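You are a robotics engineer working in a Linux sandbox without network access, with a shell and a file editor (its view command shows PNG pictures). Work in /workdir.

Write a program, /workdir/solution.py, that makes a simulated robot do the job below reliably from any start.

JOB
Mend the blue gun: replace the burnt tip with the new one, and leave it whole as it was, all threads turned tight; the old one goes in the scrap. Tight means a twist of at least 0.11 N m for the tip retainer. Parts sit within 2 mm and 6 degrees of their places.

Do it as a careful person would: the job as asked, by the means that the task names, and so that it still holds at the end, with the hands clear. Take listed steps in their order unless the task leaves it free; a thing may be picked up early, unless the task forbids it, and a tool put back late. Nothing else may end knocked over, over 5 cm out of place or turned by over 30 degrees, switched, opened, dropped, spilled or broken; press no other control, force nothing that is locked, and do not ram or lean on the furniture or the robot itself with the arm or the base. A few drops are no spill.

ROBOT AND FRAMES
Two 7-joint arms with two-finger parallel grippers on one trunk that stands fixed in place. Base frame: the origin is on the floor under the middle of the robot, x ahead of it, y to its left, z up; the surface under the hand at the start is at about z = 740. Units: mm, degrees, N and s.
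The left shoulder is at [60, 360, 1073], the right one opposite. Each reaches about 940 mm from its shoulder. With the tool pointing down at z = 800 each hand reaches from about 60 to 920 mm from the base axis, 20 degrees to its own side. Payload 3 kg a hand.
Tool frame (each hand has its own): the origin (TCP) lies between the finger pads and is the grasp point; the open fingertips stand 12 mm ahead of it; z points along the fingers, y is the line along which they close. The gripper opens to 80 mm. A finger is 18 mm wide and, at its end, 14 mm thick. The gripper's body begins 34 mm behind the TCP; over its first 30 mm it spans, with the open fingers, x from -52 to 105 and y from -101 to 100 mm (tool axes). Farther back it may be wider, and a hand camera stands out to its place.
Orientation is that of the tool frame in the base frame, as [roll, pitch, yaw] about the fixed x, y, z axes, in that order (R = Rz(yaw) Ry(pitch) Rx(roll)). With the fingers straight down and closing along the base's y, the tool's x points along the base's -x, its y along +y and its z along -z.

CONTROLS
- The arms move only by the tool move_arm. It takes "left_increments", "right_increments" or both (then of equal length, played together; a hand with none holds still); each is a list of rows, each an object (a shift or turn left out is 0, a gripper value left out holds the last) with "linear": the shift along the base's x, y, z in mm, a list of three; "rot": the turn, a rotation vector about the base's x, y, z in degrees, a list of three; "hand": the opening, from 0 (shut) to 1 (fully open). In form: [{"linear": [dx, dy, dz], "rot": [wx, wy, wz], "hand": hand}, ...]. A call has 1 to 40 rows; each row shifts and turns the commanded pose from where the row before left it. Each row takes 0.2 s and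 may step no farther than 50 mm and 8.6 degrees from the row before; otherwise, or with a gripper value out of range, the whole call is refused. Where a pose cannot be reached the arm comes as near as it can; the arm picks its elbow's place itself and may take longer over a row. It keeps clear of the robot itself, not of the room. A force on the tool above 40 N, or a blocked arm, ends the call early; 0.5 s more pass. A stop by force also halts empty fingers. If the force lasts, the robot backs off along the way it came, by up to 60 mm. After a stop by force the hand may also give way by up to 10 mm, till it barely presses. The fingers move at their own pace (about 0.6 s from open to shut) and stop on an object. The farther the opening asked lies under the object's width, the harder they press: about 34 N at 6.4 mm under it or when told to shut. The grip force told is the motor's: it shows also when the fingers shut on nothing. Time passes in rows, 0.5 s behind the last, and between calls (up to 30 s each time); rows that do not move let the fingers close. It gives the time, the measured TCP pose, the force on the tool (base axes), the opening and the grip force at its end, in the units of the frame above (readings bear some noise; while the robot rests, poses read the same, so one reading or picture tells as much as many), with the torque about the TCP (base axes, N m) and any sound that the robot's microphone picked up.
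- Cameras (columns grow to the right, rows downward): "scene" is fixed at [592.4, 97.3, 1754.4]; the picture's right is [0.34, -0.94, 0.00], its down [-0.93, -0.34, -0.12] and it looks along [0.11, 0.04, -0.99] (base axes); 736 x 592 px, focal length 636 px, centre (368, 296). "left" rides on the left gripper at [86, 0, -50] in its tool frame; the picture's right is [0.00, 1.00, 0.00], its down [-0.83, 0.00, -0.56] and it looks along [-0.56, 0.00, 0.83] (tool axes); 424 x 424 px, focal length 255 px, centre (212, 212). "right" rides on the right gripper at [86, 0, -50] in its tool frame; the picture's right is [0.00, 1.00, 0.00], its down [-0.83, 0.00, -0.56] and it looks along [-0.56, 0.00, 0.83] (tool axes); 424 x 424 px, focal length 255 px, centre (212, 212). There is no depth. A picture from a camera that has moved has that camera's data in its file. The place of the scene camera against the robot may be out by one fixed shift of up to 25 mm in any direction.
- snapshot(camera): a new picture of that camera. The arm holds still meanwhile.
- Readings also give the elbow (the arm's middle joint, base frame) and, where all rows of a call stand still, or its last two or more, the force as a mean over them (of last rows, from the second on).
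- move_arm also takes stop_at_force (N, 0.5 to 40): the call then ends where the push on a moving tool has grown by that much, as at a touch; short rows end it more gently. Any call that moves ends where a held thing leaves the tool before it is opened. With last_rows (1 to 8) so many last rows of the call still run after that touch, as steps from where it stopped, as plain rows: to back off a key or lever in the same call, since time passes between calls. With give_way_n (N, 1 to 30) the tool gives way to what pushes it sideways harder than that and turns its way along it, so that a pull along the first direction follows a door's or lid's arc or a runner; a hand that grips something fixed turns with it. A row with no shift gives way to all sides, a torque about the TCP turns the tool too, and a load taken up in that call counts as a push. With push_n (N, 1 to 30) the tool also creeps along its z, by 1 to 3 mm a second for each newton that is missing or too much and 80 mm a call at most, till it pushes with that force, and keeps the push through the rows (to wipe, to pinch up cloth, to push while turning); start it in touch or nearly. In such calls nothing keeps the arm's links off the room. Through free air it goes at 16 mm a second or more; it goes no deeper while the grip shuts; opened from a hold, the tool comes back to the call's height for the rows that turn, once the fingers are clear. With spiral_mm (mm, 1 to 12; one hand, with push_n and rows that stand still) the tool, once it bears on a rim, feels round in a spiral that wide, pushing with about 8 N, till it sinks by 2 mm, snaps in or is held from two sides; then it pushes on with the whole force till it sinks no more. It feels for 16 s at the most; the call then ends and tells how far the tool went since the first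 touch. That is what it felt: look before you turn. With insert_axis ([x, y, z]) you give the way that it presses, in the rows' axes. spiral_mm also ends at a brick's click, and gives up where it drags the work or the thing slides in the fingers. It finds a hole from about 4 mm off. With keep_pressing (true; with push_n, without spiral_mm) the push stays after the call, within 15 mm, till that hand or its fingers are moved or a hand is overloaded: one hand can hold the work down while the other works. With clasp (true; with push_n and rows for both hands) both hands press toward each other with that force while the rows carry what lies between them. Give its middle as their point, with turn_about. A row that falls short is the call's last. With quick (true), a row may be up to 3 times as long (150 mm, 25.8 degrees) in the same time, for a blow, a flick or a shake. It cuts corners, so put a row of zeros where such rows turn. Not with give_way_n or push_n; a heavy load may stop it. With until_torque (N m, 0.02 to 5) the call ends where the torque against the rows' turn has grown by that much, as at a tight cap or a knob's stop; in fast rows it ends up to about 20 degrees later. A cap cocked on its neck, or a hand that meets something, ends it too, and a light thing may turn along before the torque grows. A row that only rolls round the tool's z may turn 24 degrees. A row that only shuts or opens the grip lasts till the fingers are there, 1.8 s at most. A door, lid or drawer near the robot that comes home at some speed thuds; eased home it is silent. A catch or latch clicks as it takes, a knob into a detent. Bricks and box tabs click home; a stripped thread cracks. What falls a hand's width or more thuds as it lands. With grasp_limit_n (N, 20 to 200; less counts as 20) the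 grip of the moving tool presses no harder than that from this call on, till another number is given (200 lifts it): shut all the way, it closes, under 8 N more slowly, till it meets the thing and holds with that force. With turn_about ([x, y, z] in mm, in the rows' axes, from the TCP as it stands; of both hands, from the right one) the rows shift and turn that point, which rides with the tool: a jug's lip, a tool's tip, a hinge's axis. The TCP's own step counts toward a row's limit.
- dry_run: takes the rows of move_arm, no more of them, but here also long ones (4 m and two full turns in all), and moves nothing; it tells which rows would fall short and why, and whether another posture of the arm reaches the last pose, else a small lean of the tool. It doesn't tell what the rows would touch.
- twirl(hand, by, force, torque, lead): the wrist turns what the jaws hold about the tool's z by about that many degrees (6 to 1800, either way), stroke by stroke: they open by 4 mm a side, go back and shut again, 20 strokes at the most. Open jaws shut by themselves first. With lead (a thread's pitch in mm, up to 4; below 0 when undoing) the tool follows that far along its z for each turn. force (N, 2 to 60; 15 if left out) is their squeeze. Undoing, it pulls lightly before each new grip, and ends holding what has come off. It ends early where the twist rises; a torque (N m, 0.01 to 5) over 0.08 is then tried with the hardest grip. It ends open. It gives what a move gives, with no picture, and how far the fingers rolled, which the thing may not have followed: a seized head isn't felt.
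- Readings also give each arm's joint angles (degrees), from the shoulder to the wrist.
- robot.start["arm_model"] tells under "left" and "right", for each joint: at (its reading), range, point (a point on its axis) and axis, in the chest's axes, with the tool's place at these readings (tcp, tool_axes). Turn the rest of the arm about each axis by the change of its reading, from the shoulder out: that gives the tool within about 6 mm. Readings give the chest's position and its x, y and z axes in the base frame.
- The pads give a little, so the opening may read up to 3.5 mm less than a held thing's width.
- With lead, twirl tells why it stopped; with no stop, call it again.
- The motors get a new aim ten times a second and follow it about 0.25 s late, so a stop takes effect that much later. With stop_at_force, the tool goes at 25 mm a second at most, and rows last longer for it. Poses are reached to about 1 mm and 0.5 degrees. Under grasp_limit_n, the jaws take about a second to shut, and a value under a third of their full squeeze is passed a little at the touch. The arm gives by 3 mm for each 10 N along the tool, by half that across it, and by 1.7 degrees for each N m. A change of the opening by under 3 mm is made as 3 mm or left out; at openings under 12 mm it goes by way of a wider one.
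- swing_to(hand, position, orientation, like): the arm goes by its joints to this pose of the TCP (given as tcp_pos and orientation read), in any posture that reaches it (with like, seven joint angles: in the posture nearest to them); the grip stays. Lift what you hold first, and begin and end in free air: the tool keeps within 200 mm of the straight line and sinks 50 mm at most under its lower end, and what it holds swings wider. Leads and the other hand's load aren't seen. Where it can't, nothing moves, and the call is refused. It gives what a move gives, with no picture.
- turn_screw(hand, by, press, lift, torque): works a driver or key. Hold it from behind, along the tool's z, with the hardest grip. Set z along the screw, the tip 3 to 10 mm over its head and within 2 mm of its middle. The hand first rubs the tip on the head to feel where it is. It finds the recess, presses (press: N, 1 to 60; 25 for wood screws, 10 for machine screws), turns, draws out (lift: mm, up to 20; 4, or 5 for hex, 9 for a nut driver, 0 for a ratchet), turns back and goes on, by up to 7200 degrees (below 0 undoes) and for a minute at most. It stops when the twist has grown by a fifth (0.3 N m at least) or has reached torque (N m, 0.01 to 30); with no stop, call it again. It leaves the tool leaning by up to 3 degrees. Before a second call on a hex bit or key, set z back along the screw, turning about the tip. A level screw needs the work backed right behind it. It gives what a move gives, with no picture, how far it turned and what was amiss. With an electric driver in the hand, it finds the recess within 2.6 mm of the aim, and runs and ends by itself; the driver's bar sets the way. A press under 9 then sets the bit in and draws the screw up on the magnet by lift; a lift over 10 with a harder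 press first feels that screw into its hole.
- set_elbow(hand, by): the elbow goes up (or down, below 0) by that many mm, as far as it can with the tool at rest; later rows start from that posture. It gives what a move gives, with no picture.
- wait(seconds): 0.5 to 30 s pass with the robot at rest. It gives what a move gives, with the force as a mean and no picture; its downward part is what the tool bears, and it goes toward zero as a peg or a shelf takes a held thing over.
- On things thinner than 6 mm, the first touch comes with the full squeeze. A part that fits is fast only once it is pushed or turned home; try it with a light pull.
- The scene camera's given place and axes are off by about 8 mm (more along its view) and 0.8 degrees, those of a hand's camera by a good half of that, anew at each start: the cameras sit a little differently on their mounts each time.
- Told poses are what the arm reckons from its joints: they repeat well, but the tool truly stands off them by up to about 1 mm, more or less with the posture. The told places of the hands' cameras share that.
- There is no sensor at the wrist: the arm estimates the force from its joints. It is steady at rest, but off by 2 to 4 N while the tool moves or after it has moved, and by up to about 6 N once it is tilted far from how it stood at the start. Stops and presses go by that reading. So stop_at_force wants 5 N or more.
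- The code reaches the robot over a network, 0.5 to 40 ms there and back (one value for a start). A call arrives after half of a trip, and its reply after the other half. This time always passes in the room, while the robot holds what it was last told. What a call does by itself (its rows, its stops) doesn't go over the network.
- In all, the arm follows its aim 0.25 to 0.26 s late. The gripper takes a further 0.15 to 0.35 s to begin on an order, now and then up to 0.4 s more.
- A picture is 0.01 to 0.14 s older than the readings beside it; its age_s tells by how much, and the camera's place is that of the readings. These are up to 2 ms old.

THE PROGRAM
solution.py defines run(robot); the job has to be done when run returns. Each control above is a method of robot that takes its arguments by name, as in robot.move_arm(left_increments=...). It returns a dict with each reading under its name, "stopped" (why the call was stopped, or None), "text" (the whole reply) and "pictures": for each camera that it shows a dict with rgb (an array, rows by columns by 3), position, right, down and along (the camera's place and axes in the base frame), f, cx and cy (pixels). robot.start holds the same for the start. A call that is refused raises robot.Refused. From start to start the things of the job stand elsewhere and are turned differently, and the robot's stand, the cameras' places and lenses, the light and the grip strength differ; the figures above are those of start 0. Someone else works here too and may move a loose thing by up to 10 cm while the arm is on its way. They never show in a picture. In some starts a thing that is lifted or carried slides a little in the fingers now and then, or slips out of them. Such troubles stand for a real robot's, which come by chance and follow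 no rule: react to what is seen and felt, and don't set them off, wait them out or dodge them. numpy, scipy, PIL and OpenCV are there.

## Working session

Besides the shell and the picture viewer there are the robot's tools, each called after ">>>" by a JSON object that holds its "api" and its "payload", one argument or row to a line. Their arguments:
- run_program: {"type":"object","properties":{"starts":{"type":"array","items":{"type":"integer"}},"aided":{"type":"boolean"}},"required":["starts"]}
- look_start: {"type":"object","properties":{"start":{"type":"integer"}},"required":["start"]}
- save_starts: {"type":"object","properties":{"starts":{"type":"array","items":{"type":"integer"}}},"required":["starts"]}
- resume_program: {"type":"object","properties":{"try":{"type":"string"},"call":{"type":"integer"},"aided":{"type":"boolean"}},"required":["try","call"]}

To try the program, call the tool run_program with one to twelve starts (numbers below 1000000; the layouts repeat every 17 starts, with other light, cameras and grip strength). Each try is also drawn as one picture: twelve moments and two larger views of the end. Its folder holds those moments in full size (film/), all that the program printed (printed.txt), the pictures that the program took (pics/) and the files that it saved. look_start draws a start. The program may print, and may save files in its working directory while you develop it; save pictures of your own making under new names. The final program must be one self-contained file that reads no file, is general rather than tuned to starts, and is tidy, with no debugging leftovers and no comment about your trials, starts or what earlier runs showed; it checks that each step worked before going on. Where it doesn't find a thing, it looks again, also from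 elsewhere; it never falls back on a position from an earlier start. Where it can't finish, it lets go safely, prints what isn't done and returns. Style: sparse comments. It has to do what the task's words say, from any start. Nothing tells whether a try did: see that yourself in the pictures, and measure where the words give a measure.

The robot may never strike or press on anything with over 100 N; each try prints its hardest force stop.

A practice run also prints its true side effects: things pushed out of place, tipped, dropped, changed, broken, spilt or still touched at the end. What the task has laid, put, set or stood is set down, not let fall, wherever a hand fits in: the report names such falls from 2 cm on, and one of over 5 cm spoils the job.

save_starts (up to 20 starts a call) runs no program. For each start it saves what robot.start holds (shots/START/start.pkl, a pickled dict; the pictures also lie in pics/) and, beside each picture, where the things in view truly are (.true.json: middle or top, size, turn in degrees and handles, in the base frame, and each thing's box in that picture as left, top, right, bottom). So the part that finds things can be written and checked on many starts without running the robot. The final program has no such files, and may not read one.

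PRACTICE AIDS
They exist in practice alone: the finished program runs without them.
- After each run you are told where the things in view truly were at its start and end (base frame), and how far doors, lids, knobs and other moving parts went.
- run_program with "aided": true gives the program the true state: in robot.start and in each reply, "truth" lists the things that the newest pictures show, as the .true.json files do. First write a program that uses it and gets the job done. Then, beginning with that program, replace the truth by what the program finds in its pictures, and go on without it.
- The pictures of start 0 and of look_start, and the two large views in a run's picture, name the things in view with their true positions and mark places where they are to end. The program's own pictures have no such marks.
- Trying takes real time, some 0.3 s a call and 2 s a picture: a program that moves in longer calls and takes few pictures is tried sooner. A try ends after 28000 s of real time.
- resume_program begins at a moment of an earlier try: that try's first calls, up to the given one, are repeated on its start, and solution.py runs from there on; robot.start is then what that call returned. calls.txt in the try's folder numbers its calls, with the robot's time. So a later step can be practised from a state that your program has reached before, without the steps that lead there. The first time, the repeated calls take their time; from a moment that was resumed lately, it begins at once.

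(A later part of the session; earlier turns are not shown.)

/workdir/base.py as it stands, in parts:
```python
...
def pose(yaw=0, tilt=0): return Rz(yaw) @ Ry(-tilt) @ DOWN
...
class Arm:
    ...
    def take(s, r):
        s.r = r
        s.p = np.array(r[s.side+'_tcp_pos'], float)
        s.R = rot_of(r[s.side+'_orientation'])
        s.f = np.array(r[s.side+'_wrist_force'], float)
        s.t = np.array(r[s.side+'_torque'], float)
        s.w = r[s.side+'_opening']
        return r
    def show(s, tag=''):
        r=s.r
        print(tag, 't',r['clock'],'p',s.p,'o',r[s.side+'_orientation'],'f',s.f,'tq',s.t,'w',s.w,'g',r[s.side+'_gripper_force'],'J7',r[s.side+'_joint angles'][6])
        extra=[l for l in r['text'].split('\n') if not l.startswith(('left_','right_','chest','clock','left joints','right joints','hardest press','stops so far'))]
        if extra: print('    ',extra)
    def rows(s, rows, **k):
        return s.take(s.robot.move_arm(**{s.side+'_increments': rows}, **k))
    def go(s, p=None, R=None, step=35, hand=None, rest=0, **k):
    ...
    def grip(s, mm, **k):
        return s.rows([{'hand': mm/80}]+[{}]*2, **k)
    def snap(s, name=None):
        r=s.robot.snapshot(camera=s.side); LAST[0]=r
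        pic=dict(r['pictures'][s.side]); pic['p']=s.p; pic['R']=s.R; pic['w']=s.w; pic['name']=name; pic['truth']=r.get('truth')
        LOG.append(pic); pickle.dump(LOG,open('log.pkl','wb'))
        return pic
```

```bash
cd /workdir; cat runs/009_start0/printed.txt | cut -c1-300
```

```text
{'name': 'tip retainer', 'centre': [743.0, 94.0, 755.0], 'size': [22.0, 22.0, 19.0], 'yaw': 130.0, 'tilt': 180, 'foot_top_z': [746.0, 765.0]}
regrip t 274.3 p [729.3  90.2 863.5] o [179.9, 0.0, 179.9] f [-1.4 -0.5  1.7] tq [-0.04 -0.08  0.29] w 35.0 g 0.2 J7 23.8
twirl t 285.9 p [729.4  89.9 863.7] o [180.0, 0.0, -179.6] f [0.  0.4 1.9] tq [-0.17 -0.12  0.08] w 24.2 g 0.1 J7 24.3
     ['fingers rolled: 0.0', 'strokes: 2', 'stopped: the twist at the wrist rose to the torque asked for']
{'name': 'tip retainer', 'centre': [743.0, 94.0, 755.0], 'size': [22.0, 22.0, 19.0], 'yaw': 130.0, 'tilt': 180, 'foot_top_z': [746.0, 765.0]}
twirl 0.15 t 297.3 p [729.6  89.9 863.7] o [-180.0, -0.2, -179.9] f [-0.3  0.3  1.6] tq [-0.14 -0.16  0.16] w 23.1 g 0.0 J7 23.9
     ['fingers rolled: 0.0', 'strokes: 2', 'stopped: the twist at the wrist rose to the torque asked for']
{'name': 'tip retainer', 'centre': [743.0, 94.0, 755.0], 'size': [22.0, 22.0, 19.0], 'yaw': 130.0, 'tilt': 180, 'foot_top_z': [746.0, 765.0]}
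twirl 0.2 t 308.7 p [730.   89.6 863.8] o [-180.0, -0.1, -180.0] f [0.  0.2 1.1] tq [ 0.03 -0.05  0.38] w 24.2 g 0.0 J7 23.8
     ['fingers rolled: 0.0', 'strokes: 2', 'stopped: the twist at the wrist rose to the torque asked for']
{'name': 'tip retainer', 'centre': [743.0, 94.0, 755.0], 'size': [22.0, 22.0, 19.0], 'yaw': 130.0, 'tilt': 180, 'foot_top_z': [746.0, 765.0]}
twirl 0.3 t 320.2 p [730.1  89.6 863.8] o [180.0, 0.0, 177.0] f [0.5 1.1 1.6] tq [-0.11  0.07  0.04] w 24.0 g 0.1 J7 21.1
     ['fingers rolled: 1.0', 'strokes: 2', 'stopped: the twist at the wrist rose to the torque asked for']
{'name': 'tip retainer', 'centre': [743.0, 94.0, 755.0], 'size': [22.0, 22.0, 19.0], 'yaw': 130.0, 'tilt': 180, 'foot_top_z': [746.0, 765.0]}
twirl 0.45 t 333.0 p [730.5  89.3 863.8] o [-180.0, 0.0, 160.8] f [ 0.1  1.1 -1.1] tq [-0.07  0.1   0.09] w 23.5 g 0.1 J7 6.2
     ['fingers rolled: 15.0', 'strokes: 2', 'stopped: the twist at the wrist rose to the torque asked for']
{'name': 'tip retainer', 'centre': [743.0, 94.0, 755.0], 'size': [22.0, 22.0, 19.0], 'yaw': 130.0, 'tilt': 180, 'foot_top_z': [746.0, 765.0]}
twirl 0.6 t 350.5 p [728.6  88.4 864.9] o [-180.0, 0.1, 37.4] f [0.6 1.1 0.7] tq [-0.22  0.04  0.08] w 22.0 g 0.0 J7 -107.9
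     ['fingers rolled: 120.0', 'strokes: 3']
{'name': 'tip retainer', 'centre': [743.0, 94.0, 755.0], 'size': [22.0, 22.0, 19.0], 'yaw': 130.0, 'tilt': 180, 'foot_top_z': [746.0, 765.0]}
twirl 0.9 t 376.2 p [730.   89.9 865.8] o [-179.9, -0.4, 37.7] f [-0.2  0.3  0.5] tq [-0.31  0.03  0.21] w 24.2 g 0.1 J7 -108.0
     ['fingers rolled: 90.0', 'strokes: 4', 'stopped: it turns too hard, or the strokes slip, at about 0.58 N m']
{'name': 'tip retainer', 'centre': [743.0, 94.0, 755.0], 'size': [22.0, 22.0, 19.0], 'yaw': 130.0, 'tilt': 180, 'foot_top_z': [746.0, 765.0]}
```

```bash
cd /workdir; diff <(head -141 runs/008_start0/calls.txt) <(head -141 runs/009_start0/calls.txt) | head -30; sed -n 138,146p runs/009_start0/calls.txt
```

```text
97,141c97,141
< 97 217.5 s move_arm
< 98 217.5 s snapshot
< 99 219.5 s move_arm
< 100 219.5 s snapshot
< 101 222.9 s move_arm
< 102 222.9 s snapshot
< 103 224.4 s move_arm
< 104 224.5 s snapshot
< 105 225.4 s move_arm
< 106 225.4 s snapshot
< 107 227.6 s move_arm
< 108 227.6 s snapshot
< 109 229.5 s move_arm
< 110 232.9 s move_arm
< 111 236.0 s move_arm
< 112 237.9 s move_arm
< 113 238.0 s snapshot
< 114 239.5 s move_arm
< 115 239.5 s snapshot
< 116 241.1 s move_arm
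< 117 241.1 s snapshot
< 118 242.7 s move_arm
< 119 244.6 s move_arm
< 120 244.6 s snapshot
< 121 246.1 s move_arm
< 122 246.2 s snapshot
< 123 249.0 s move_arm
< 124 249.0 s snapshot
< 125 249.1 s snapshot
138 265.4 s snapshot
139 265.5 s snapshot
140 269.8 s move_arm
141 271.2 s move_arm
142 272.7 s move_arm
143 272.7 s snapshot
144 274.3 s move_arm
145 285.9 s twirl
146 285.9 s snapshot
```

View /workdir/runs/009_start0/film.png

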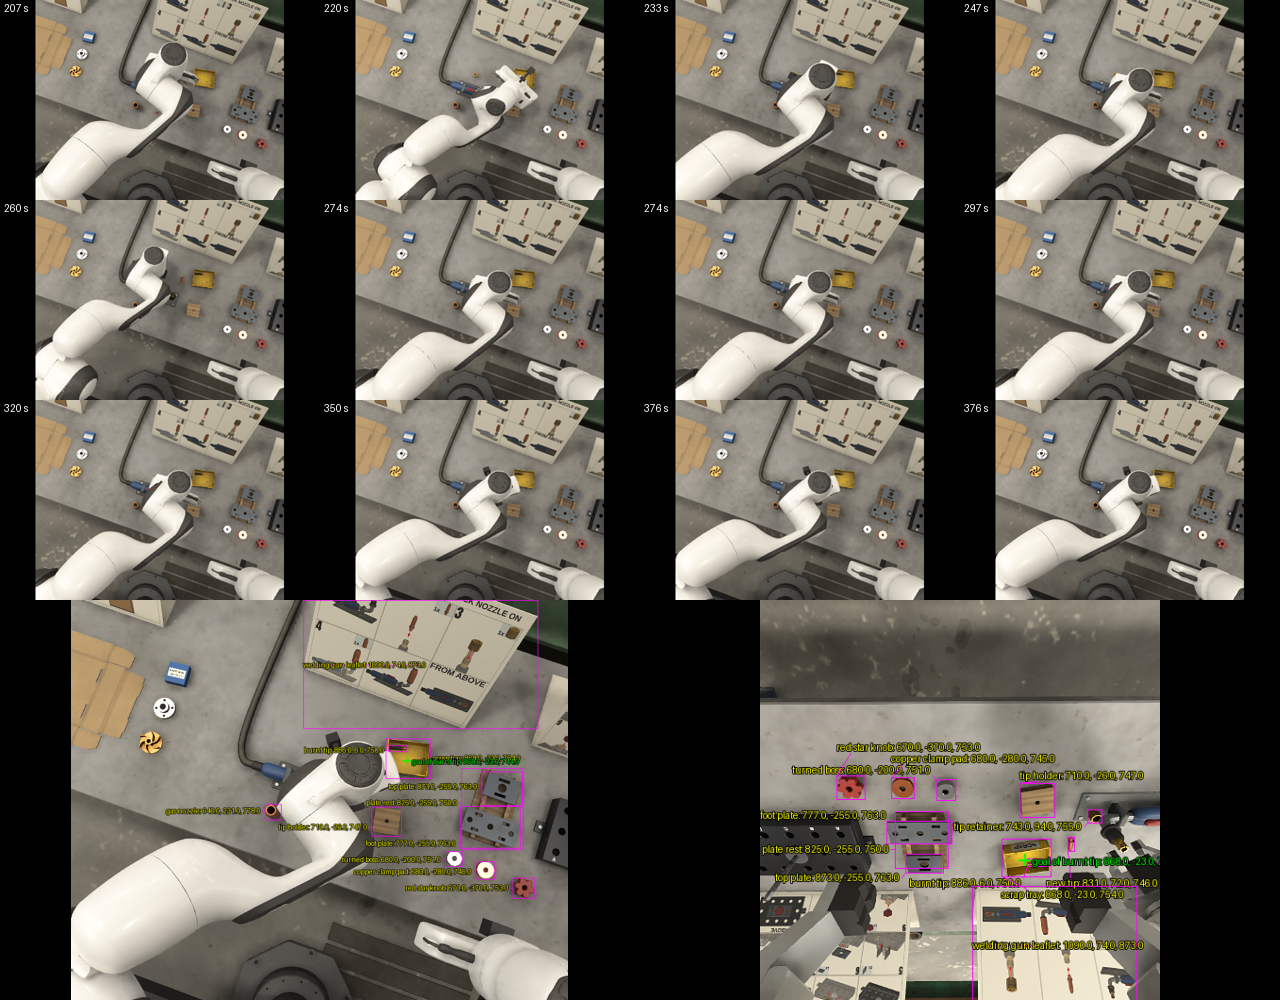

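```bash
cd /workdir; cat > e6.py <<'E'
def truth(robot,name):
    for c in ('left','scene','right'):
        for t in robot.snapshot(camera=c)['truth']:
            if t['name']==name: return t['centre'],t['yaw'],t['tilt'],t['foot_top_z']
def run(robot):
    L=Arm(robot,'left')
    G=np.array([730,90,0.])
    Z=np.array([0,0,1.])
    L.go(G+Z*930,pose(0),hand=0.7); L.go(G+Z*930,pose(0),rest=2)
    L.go(G+Z*866,pose(0),step=15,rest=2); L.grip(0); L.show('grip')
    L.rows([{'linear':[0,0,2]}]*10); L.show('pull')
    L.go(G+Z*960,pose(0),step=15)
    P=np.array([620,300,0.])
    L.go(P+Z*960); L.go(P+Z*800,pose(0)); L.go(P+Z*780,step=2,stop_at_force=6); L.grip(60); L.go(P+Z*930)
    L.go(G+Z*930,pose(0),hand=0.45); L.go(G+Z*861,pose(0),step=15,rest=2)
    for i in range(3):
        r=L.take(robot.twirl(hand='left',by=-1200,force=34,lead=-1.0,torque=0.5)); L.show('undo'); print(truth(robot,'tip retainer'))
        if r['stopped']: break
    L.go(G+Z*912,pose(0),step=8,rest=2); L.show('off')
    L.go(G+Z*875,pose(0),step=4,rest=2); L.show('on')
    L.go(G+Z*858,pose(0),step=1,stop_at_force=6); L.show('on'); L.snap('on'); print(truth(robot,'tip retainer'))
    for i in range(8):
        r=L.take(robot.twirl(hand='left',by=360,force=15,lead=1.0,torque=0.06)); L.show('twirl'); L.snap('tw')
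        print(truth(robot,'tip retainer'))
        if r['stopped']: break
    for tq in (0.08,0.11,0.15,0.2,0.25,0.3,0.4,0.5,0.7):
        r=L.take(robot.twirl(hand='left',by=120,force=34,lead=1.0,torque=tq)); L.show(f'twirl {tq}')
        print(truth(robot,'tip retainer'))
    L.grip(60); L.go(G+Z*930,pose(0)); L.go(P+Z*930,pose(0)); L.go(P+Z*830,pose(0));  L.go(P+Z*788,pose(0),step=10,rest=2); L.grip(0); L.show('grip')
    L.go(P+Z*960); L.go(G+Z*960,pose(0)); L.go(G+Z*945,pose(0),rest=2); L.show('over')
    L.go(G+Z*860,pose(0),step=3,stop_at_force=6); L.show('on'); print(truth(robot,'gas nozzle'))
    for i in range(10):
        L.rows([{'linear':[0,0,-1.5]}]); L.show('push')
        if L.f[2]>27: break
    print(truth(robot,'gas nozzle'))
    L.grip(60); L.go(G+Z*930,pose(0)); print(truth(robot,'gas nozzle'))
E
cat base.py e6.py > solution.py
```

```text
(no output)
```

>>> {"api": "run_program", "payload": {
  "starts": [0],
  "aided": true
}}

```text
start 0: the program ran to its end; ended at 376 s after 74 calls; force stops 0; side effects: none; picture: runs/010_start0/film.png
truly, at the start (base frame, mm): new tip middle [644.0, 131.0, 761.0], turned -109.0 degrees; tip retainer middle [730.0, 90.0, 856.0], turned -90.0 degrees; gas nozzle middle [730.0, 90.0, 856.0], turned -90.0 degrees; burnt tip middle [730.0, 90.0, 869.0], turned -90.0 degrees; scrap top [871.0, -23.0, 744.0], turned -80.0 degrees; turned boss middle [680.0, -200.0, 751.0], turned -90.0 degrees; copper clamp pad middle [680.0, -280.0, 745.0], turned -90.0 degrees; red star knob middle [670.0, -370.0, 753.0], turned -90.0 degrees; tip holder middle [710.0, -26.0, 747.0], turned -79.0 degrees; foot plate middle [777.0, -255.0, 763.0], turned -90.0 degrees; bronze impeller middle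 [700.0, 570.0, 749.0], turned -90.0 degrees; plate rest middle [825.0, -255.0, 750.0], turned -90.0 degrees
truly, at the end (base frame, mm): new tip middle [644.0, 131.0, 761.0], turned -109.0 degrees; gas nozzle middle [730.0, 90.0, 861.0], turned -90.0 degrees; burnt tip middle [730.0, 90.0, 869.0], turned -91.0 degrees; scrap top [871.0, -23.0, 744.0], turned -80.0 degrees; tip holder middle [710.0, -26.0, 747.0], turned -79.0 degrees; scrap tray middle [871.0, -23.0, 754.0], turned -80.0 degrees; turned boss middle [680.0, -200.0, 751.0], turned -90.0 degrees; welding gun leaflet middle [1090.0, 74.0, 873.0], turned -92.0 degrees; copper clamp pad middle [680.0, -280.0, 745.0], turned -90.0 degrees; foot plate middle [777.0, -255.0, 763.0], turned -90.0 degrees; red star knob middle [670.0, -370.0, 753.0], turned -90.0 degrees; plate rest middle [825.0, -255.0, 750.0], turned -90.0 degrees; top plate middle [873.0, -255.0, 763.0], turned -90.0 degrees
 1.7] tq [-0.26 -0.13  0.16] w 32.6 g 0.1 J7 -106.1
     ['fingers rolled: 120.0', 'strokes: 3']
([730.0, 90.0, 856.0], -92.0, 0, [847.0, 866.0])
twirl 0.5 t 324.5 p [730.2  89.7 861.4] o [-179.7, 0.1, 41.4] f [0.4 1.2 0.9] tq [-0.15  0.18  0.22] w 32.6 g 0.0 J7 -105.5
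     ['fingers rolled: 120.0', 'strokes: 3']
([730.0, 90.0, 856.0], -92.0, 0, [847.0, 866.0])
twirl 0.7 t 342.5 p [729.4  89.  862. ] o [-179.8, 0.4, 41.5] f [ 0.4 -0.2  0. ] tq [-0.17  0.01  0.25] w 32.6 g 0.1 J7 -105.6
     ['fingers rolled: 120.0', 'strokes: 3']
([730.0, 90.0, 856.0], -92.0, 0, [847.0, 866.0])
grip t 354.9 p [619.5 300.3 786.9] o [179.6, -0.1, -179.8] f [-0.2  0.2  1.8] tq [-0.09  0.01  0.08] w 31.9 g 34.3 J7 4.8
over t 359.5 p [730.3  89.8 944.7] o [180.0, 0.2, -179.8] f [ 0.4  1.3 -0.8] tq [-0.27  0.06  0.09] w 31.9 g 33.6 J7 22.7
on t 365.3 p [729.5  90.  875. ] o [-179.8, -0.3, -179.8] f [-0.6  0.4 -0.4] tq [-0.07 -0.13  0.21] w 31.9 g 33.6 J7 22.6
     ["stopped in row 26 (left hand): the force on the tool changed by as much as was asked; the commanded pose now lies on the row's line, as far along as the tool got"]
([730.0, 90.0, 866.0], -90.0, 0, [828.0, 904.0])
push t 366.1 p [729.7  89.9 875. ] o [-179.8, -0.5, -179.8] f [-3.6  0.6  1.5] tq [-0.08  0.01  0.19] w 31.9 g 34.5 J7 22.6
push t 366.8 p [729.8  89.9 875. ] o [-179.8, -0.5, -179.8] f [-4.3  0.9  3.2] tq [-0.08  0.03  0.18] w 31.9 g 34.2 J7 22.5
push t 367.5 p [729.7  89.9 874.9] o [-179.8, -0.4, -179.8] f [-3.2  1.4  6.2] tq [-0.05  0.05  0.2 ] w 31.9 g 33.9 J7 22.6
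push t 368.3 p [729.8  89.8 872.9] o [-179.8, -0.4, -179.8] f [-3.1  1.3  5.2] tq [0.03 0.04 0.16] w 31.9 g 33.9 J7 22.6
push t 369.0 p [729.8  89.7 871.2] o [-179.8, -0.6, -179.8] f [-4.5  1.4  5.8] tq [-0.1   0.1   0.06] w 31.9 g 33.8 J7 22.5
push t 369.8 p [729.7  89.7 870.8] o [-179.9, -0.4, -179.8] f [-3.7  1.6  7.3] tq [-0.03  0.08  0.04] w 31.9 g 34.1 J7 22.6
push t 370.5 p [729.9  89.6 870.4] o [-179.9, -0.6, -179.8] f [-6.   1.7  9.6] tq [-0.05  0.16  0.04] w 31.9 g 34.2 J7 22.5
push t 371.2 p [729.8  89.6 870.3] o [-179.9, -0.4, -179.8] f [-5.  2. 11.] tq [-0.04  0.12  0.05] w 31.9 g 34.9 J7 22.6
push t 372.0 p [729.8  89.6 869.9] o [-179.9, -0.4, -179.8] f [-5.3  2.4 12.5] tq [-0.01  0.09  0.1 ] w 31.9 g 34.1 J7 22.6
push t 372.7 p [729.9  89.7 869.4] o [-179.9, -0.4, -179.8] f [-5.6  2.6 14.3] tq [0.02 0.14 0.07] w 31.9 g 34.0 J7 22.6
([730.0, 90.0, 861.0], -90.0, 1, [822.0, 899.0])
([730.0, 90.0, 861.0], -90.0, 1, [822.0, 899.0])
```

```bash
cd /workdir; cat runs/010_start0/printed.txt | cut -c1-200
```

```text
grip t 7.4 p [730.2  89.7 866.5] o [180.0, 0.0, 179.9] f [-0.7 -1.2  3. ] tq [-0.25 -0.17  0.1 ] w 31.9 g 33.7 J7 25.0
pull t 10.1 p [730.2  90.3 886.5] o [180.0, 0.0, 180.0] f [ 0.1  0.5 -0.3] tq [-0.23 -0.05  0.03] w 31.9 g 33.9 J7 24.9
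     ['heard: pop']
undo t 98.6 p [729.7  89.6 863.8] o [179.9, 0.8, -89.3] f [-0.6  0.6 -0.1] tq [-0.16 -0.11  0.21] w 33.0 g 0.0 J7 106.8
     ['fingers rolled: -990.0', 'strokes: 7']
([730.0, 90.0, 859.0], 180.0, 0, [849.0, 868.0])
undo t 115.4 p [729.7  89.  868.8] o [179.7, 0.8, -89.3] f [-0.3  0.5 -0.9] tq [-0.25 -0.04  0.07] w 20.9 g 33.5 J7 106.8
     ['fingers rolled: -180.0', 'strokes: 2', 'stopped: it has come off its thread and is still held']
([730.0, 90.0, 864.0], 0.0, 1, [855.0, 874.0])
off t 118.8 p [729.9  90.  912.3] o [179.9, 0.1, -179.9] f [ 0.3  1.4 -1.2] tq [-0.26 -0.05  0.14] w 20.9 g 34.5 J7 23.0
on t 121.7 p [729.8  90.2 875. ] o [179.9, 0.1, -179.9] f [0.2 0.3 2.2] tq [-0.12  0.05 -0.01] w 20.9 g 34.1 J7 23.1
on t 124.9 p [729.5  89.7 863.9] o [-179.9, -0.4, 179.6] f [0.1 0.7 2.4] tq [-0.29  0.11  0.04] w 20.9 g 33.7 J7 22.5
     ["stopped in row 13 (left hand): the force on the tool changed by as much as was asked; the commanded pose now lies on the row's line, as far along as the tool got"]
([730.0, 90.0, 859.0], -91.0, 0, [850.0, 869.0])
twirl t 148.3 p [730.   89.5 863.5] o [179.8, 0.3, -0.3] f [-0.1  1.5  1.1] tq [-0.31 -0.11  0.13] w 34.1 g 0.0 J7 -143.3
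     ['fingers rolled: 360.0', 'strokes: 3']
([730.0, 90.0, 858.0], -90.0, 0, [849.0, 868.0])
twirl t 179.8 p [729.5  89.6 862.6] o [179.8, 0.7, -0.4] f [-1.3  1.   1.6] tq [-0.16 -0.14  0.29] w 34.1 g 0.0 J7 -144.1
     ['fingers rolled: 360.0', 'strokes: 3']
([730.0, 90.0, 857.0], -90.0, 0, [848.0, 867.0])
twirl t 219.3 p [729.9  89.4 861.6] o [-179.3, 0.4, 71.5] f [-0.5  0.   1.4] tq [-0.03 -0.11  0.25] w 33.7 g 0.2 J7 -78.0
     ['fingers rolled: 327.0', 'strokes: 4', 'stopped: the twist at the wrist rose to the torque asked for']
([730.0, 90.0, 856.0], -65.0, 0, [847.0, 866.0])
twirl 0.08 t 231.0 p [730.   89.5 861.4] o [-179.4, 0.6, 64.7] f [0.1 0.3 0.5] tq [-0.16 -0.11  0.16] w 32.6 g 0.0 J7 -84.4
     ['fingers rolled: 2.0', 'strokes: 2', 'stopped: the twist at the wrist rose to the torque asked for']
([730.0, 90.0, 856.0], -73.0, 0, [847.0, 866.0])
twirl 0.11 t 242.6 p [730.   89.6 861.3] o [-179.7, 0.7, 58.0] f [0.1 0.  0.8] tq [-0.02  0.    0.24] w 32.6 g 0.0 J7 -90.5
     ['fingers rolled: 1.0', 'strokes: 2', 'stopped: the twist at the wrist rose to the torque asked for']
([730.0, 90.0, 856.0], -79.0, 0, [847.0, 866.0])
twirl 0.15 t 254.4 p [730.1  89.7 861.3] o [-179.8, 0.7, 53.5] f [-1.   0.5  1.3] tq [-0.29 -0.05  0.21] w 32.6 g 0.0 J7 -94.6
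     ['fingers rolled: 1.0', 'strokes: 2', 'stopped: the twist at the wrist rose to the torque asked for']
([730.0, 90.0, 856.0], -83.0, 0, [847.0, 866.0])
twirl 0.2 t 266.2 p [730.3  89.8 861.3] o [-179.8, 0.6, 44.4] f [-0.1  0.8 -0.2] tq [-0.3   0.06  0.17] w 32.6 g 0.0 J7 -102.9
     ['fingers rolled: 2.0', 'strokes: 2', 'stopped: the twist at the wrist rose to the torque asked for']
([730.0, 90.0, 856.0], -91.0, 0, [847.0, 866.0])
twirl 0.25 t 277.7 p [730.   89.6 861.4] o [-179.9, 0.6, 41.8] f [0.5 0.7 0.1] tq [ 0.04 -0.03  0.47] w 32.6 g 0.0 J7 -105.2
     ['fingers rolled: 2.0', 'strokes: 2', 'stopped: the twist at the wrist rose to the torque asked for']
([730.0, 90.0, 856.0], -92.0, 0, [847.0, 866.0])
twirl 0.3 t 289.2 p [730.2  89.7 861.4] o [-179.9, 0.5, 40.6] f [-1.4  0.9  1. ] tq [-0.05 -0.12  0.08] w 32.6 g 0.1 J7 -106.3
     ['fingers rolled: 1.0', 'strokes: 2', 'stopped: the twist at the wrist rose to the torque asked for']
([730.0, 90.0, 856.0], -92.0, 0, [847.0, 866.0])
twirl 0.4 t 306.8 p [730.2  89.8 861.9] o [-179.7, 0.3, 40.9] f [0.4 0.7 1.7] tq [-0.26 -0.13  0.16] w 32.6 g 0.1 J7 -106.1
     ['fingers rolled: 120.0', 'strokes: 3']
([730.0, 90.0, 856.0], -92.0, 0, [847.0, 866.0])
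twirl 0.5 t 324.5 p [730.2  89.7 861.4] o [-179.7, 0.1, 41.4] f [0.4 1.2 0.9] tq [-0.15  0.18  0.22] w 32.6 g 0.0 J7 -105.5
     ['fingers rolled: 120.0', 'strokes: 3']
([730.0, 90.0, 856.0], -92.0, 0, [847.0, 866.0])
twirl 0.7 t 342.5 p [729.4  89.  862. ] o [-179.8, 0.4, 41.5] f [ 0.4 -0.2  0. ] tq [-0.17  0.01  0.25] w 32.6 g 0.1 J7 -105.6
     ['fingers rolled: 120.0', 'strokes: 3']
([730.0, 90.0, 856.0], -92.0, 0, [847.0, 866.0])
grip t 354.9 p [619.5 300.3 786.9] o [179.6, -0.1, -179.8] f [-0.2  0.2  1.8] tq [-0.09  0.01  0.08] w 31.9 g 34.3 J7 4.8
over t 359.5 p [730.3  89.8 944.7] o [180.0, 0.2, -179.8] f [ 0.4  1.3 -0.8] tq [-0.27  0.06  0.09] w 31.9 g 33.6 J7 22.7
on t 365.3 p [729.5  90.  875. ] o [-179.8, -0.3, -179.8] f [-0.6  0.4 -0.4] tq [-0.07 -0.13  0.21] w 31.9 g 33.6 J7 22.6
     ["stopped in row 26 (left hand): the force on the tool changed by as much as was asked; the commanded pose now lies on the row's line, as far along as the tool got"]
([730.0, 90.0, 866.0], -90.0, 0, [828.0, 904.0])
push t 366.1 p [729.7  89.9 875. ] o [-179.8, -0.5, -179.8] f [-3.6  0.6  1.5] tq [-0.08  0.01  0.19] w 31.9 g 34.5 J7 22.6
push t 366.8 p [729.8  89.9 875. ] o [-179.8, -0.5, -179.8] f [-4.3  0.9  3.2] tq [-0.08  0.03  0.18] w 31.9 g 34.2 J7 22.5
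push t 367.5 p [729.7  89.9 874.9] o [-179.8, -0.4, -179.8] f [-3.2  1.4  6.2] tq [-0.05  0.05  0.2 ] w 31.9 g 33.9 J7 22.6
push t 368.3 p [729.8  89.8 872.9] o [-179.8, -0.4, -179.8] f [-3.1  1.3  5.2] tq [0.03 0.04 0.16] w 31.9 g 33.9 J7 22.6
push t 369.0 p [729.8  89.7 871.2] o [-179.8, -0.6, -179.8] f [-4.5  1.4  5.8] tq [-0.1   0.1   0.06] w 31.9 g 33.8 J7 22.5
push t 369.8 p [729.7  89.7 870.8] o [-179.9, -0.4, -179.8] f [-3.7  1.6  7.3] tq [-0.03  0.08  0.04] w 31.9 g 34.1 J7 22.6
push t 370.5 p [729.9  89.6 870.4] o [-179.9, -0.6, -179.8] f [-6.   1.7  9.6] tq [-0.05  0.16  0.04] w 31.9 g 34.2 J7 22.5
push t 371.2 p [729.8  89.6 870.3] o [-179.9, -0.4, -179.8] f [-5.  2. 11.] tq [-0.04  0.12  0.05] w 31.9 g 34.9 J7 22.6
push t 372.0 p [729.8  89.6 869.9] o [-179.9, -0.4, -179.8] f [-5.3  2.4 12.5] tq [-0.01  0.09  0.1 ] w 31.9 g 34.1 J7 22.6
push t 372.7 p [729.9  89.7 869.4] o [-179.9, -0.4, -179.8] f [-5.6  2.6 14.3] tq [0.02 0.14 0.07] w 31.9 g 34.0 J7 22.6
([730.0, 90.0, 861.0], -90.0, 1, [822.0, 899.0])
([730.0, 90.0, 861.0], -90.0, 1, [822.0, 899.0])
```

```bash
cd /workdir; cat > e7.py <<'E'
def find(truths,name):
    for tr in truths:
        for t in tr or []:
            if t['name']==name: return np.array(t.get('centre',t.get('top')))
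def both(robot,A,goals):
    n=max(int(np.ceil(np.linalg.norm(goals[k]-A[k].p)/45)) for k in A)
    r=robot.move_arm(**{k+'_increments':[{'linear':list((goals[k]-A[k].p)/n)}]*n+[{}] for k in A})
    for a in A.values(): a.take(r)
def run(robot):
    A={k:Arm(robot,k) for k in ('left','right')}
    Z=np.array([0,0,1.])
    tr=[robot.start['truth']]
    G=find(tr,'gas nozzle')*[1,1,0]
    both(robot,A,{'left':G+[-130,130,1040],'right':G+[-130,-210,1040]})
    for a in A.values(): tr.append(a.snap('survey')['truth'])
    T=find(tr,'new tip')*[1,1,0]
    sh={'left':np.array([60,360,0]),'right':np.array([60,-360,0])}
    g=min(A,key=lambda k:np.linalg.norm(G-sh[k])); t=min(A,key=lambda k:np.linalg.norm(T-sh[k]))
    rest={'left':np.array([480,430,1050.]),'right':np.array([480,-480,1050.])}
    goals=dict(rest); goals[g]=G+Z*1000
    both(robot,A,goals)
    a=A[g]; a.go(G+Z*935,pose(0),rest=1); a.snap('noz'); a.go(G+Z*935,pose(-70 if g=='left' else 70),rest=1); a.snap('noz'); a.go(G+Z*1000,pose(0))
    goals=dict(rest); goals[t]=T+Z*1000
    both(robot,A,goals)
    a=A[t]; a.go(T+Z*900,pose(0),rest=1); a.snap('tip')
    if np.linalg.norm((G-T)[:2])>125 or abs(G[0]-T[0])>80 and T[0]<G[0]:
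        a.go(T+Z*815,pose(0),rest=1,hand=0.4); a.snap('tip')
    print(robot.snapshot(camera='scene')['truth'][0])
E
cat base.py e7.py > solution.py
```

```text
(no output)
```

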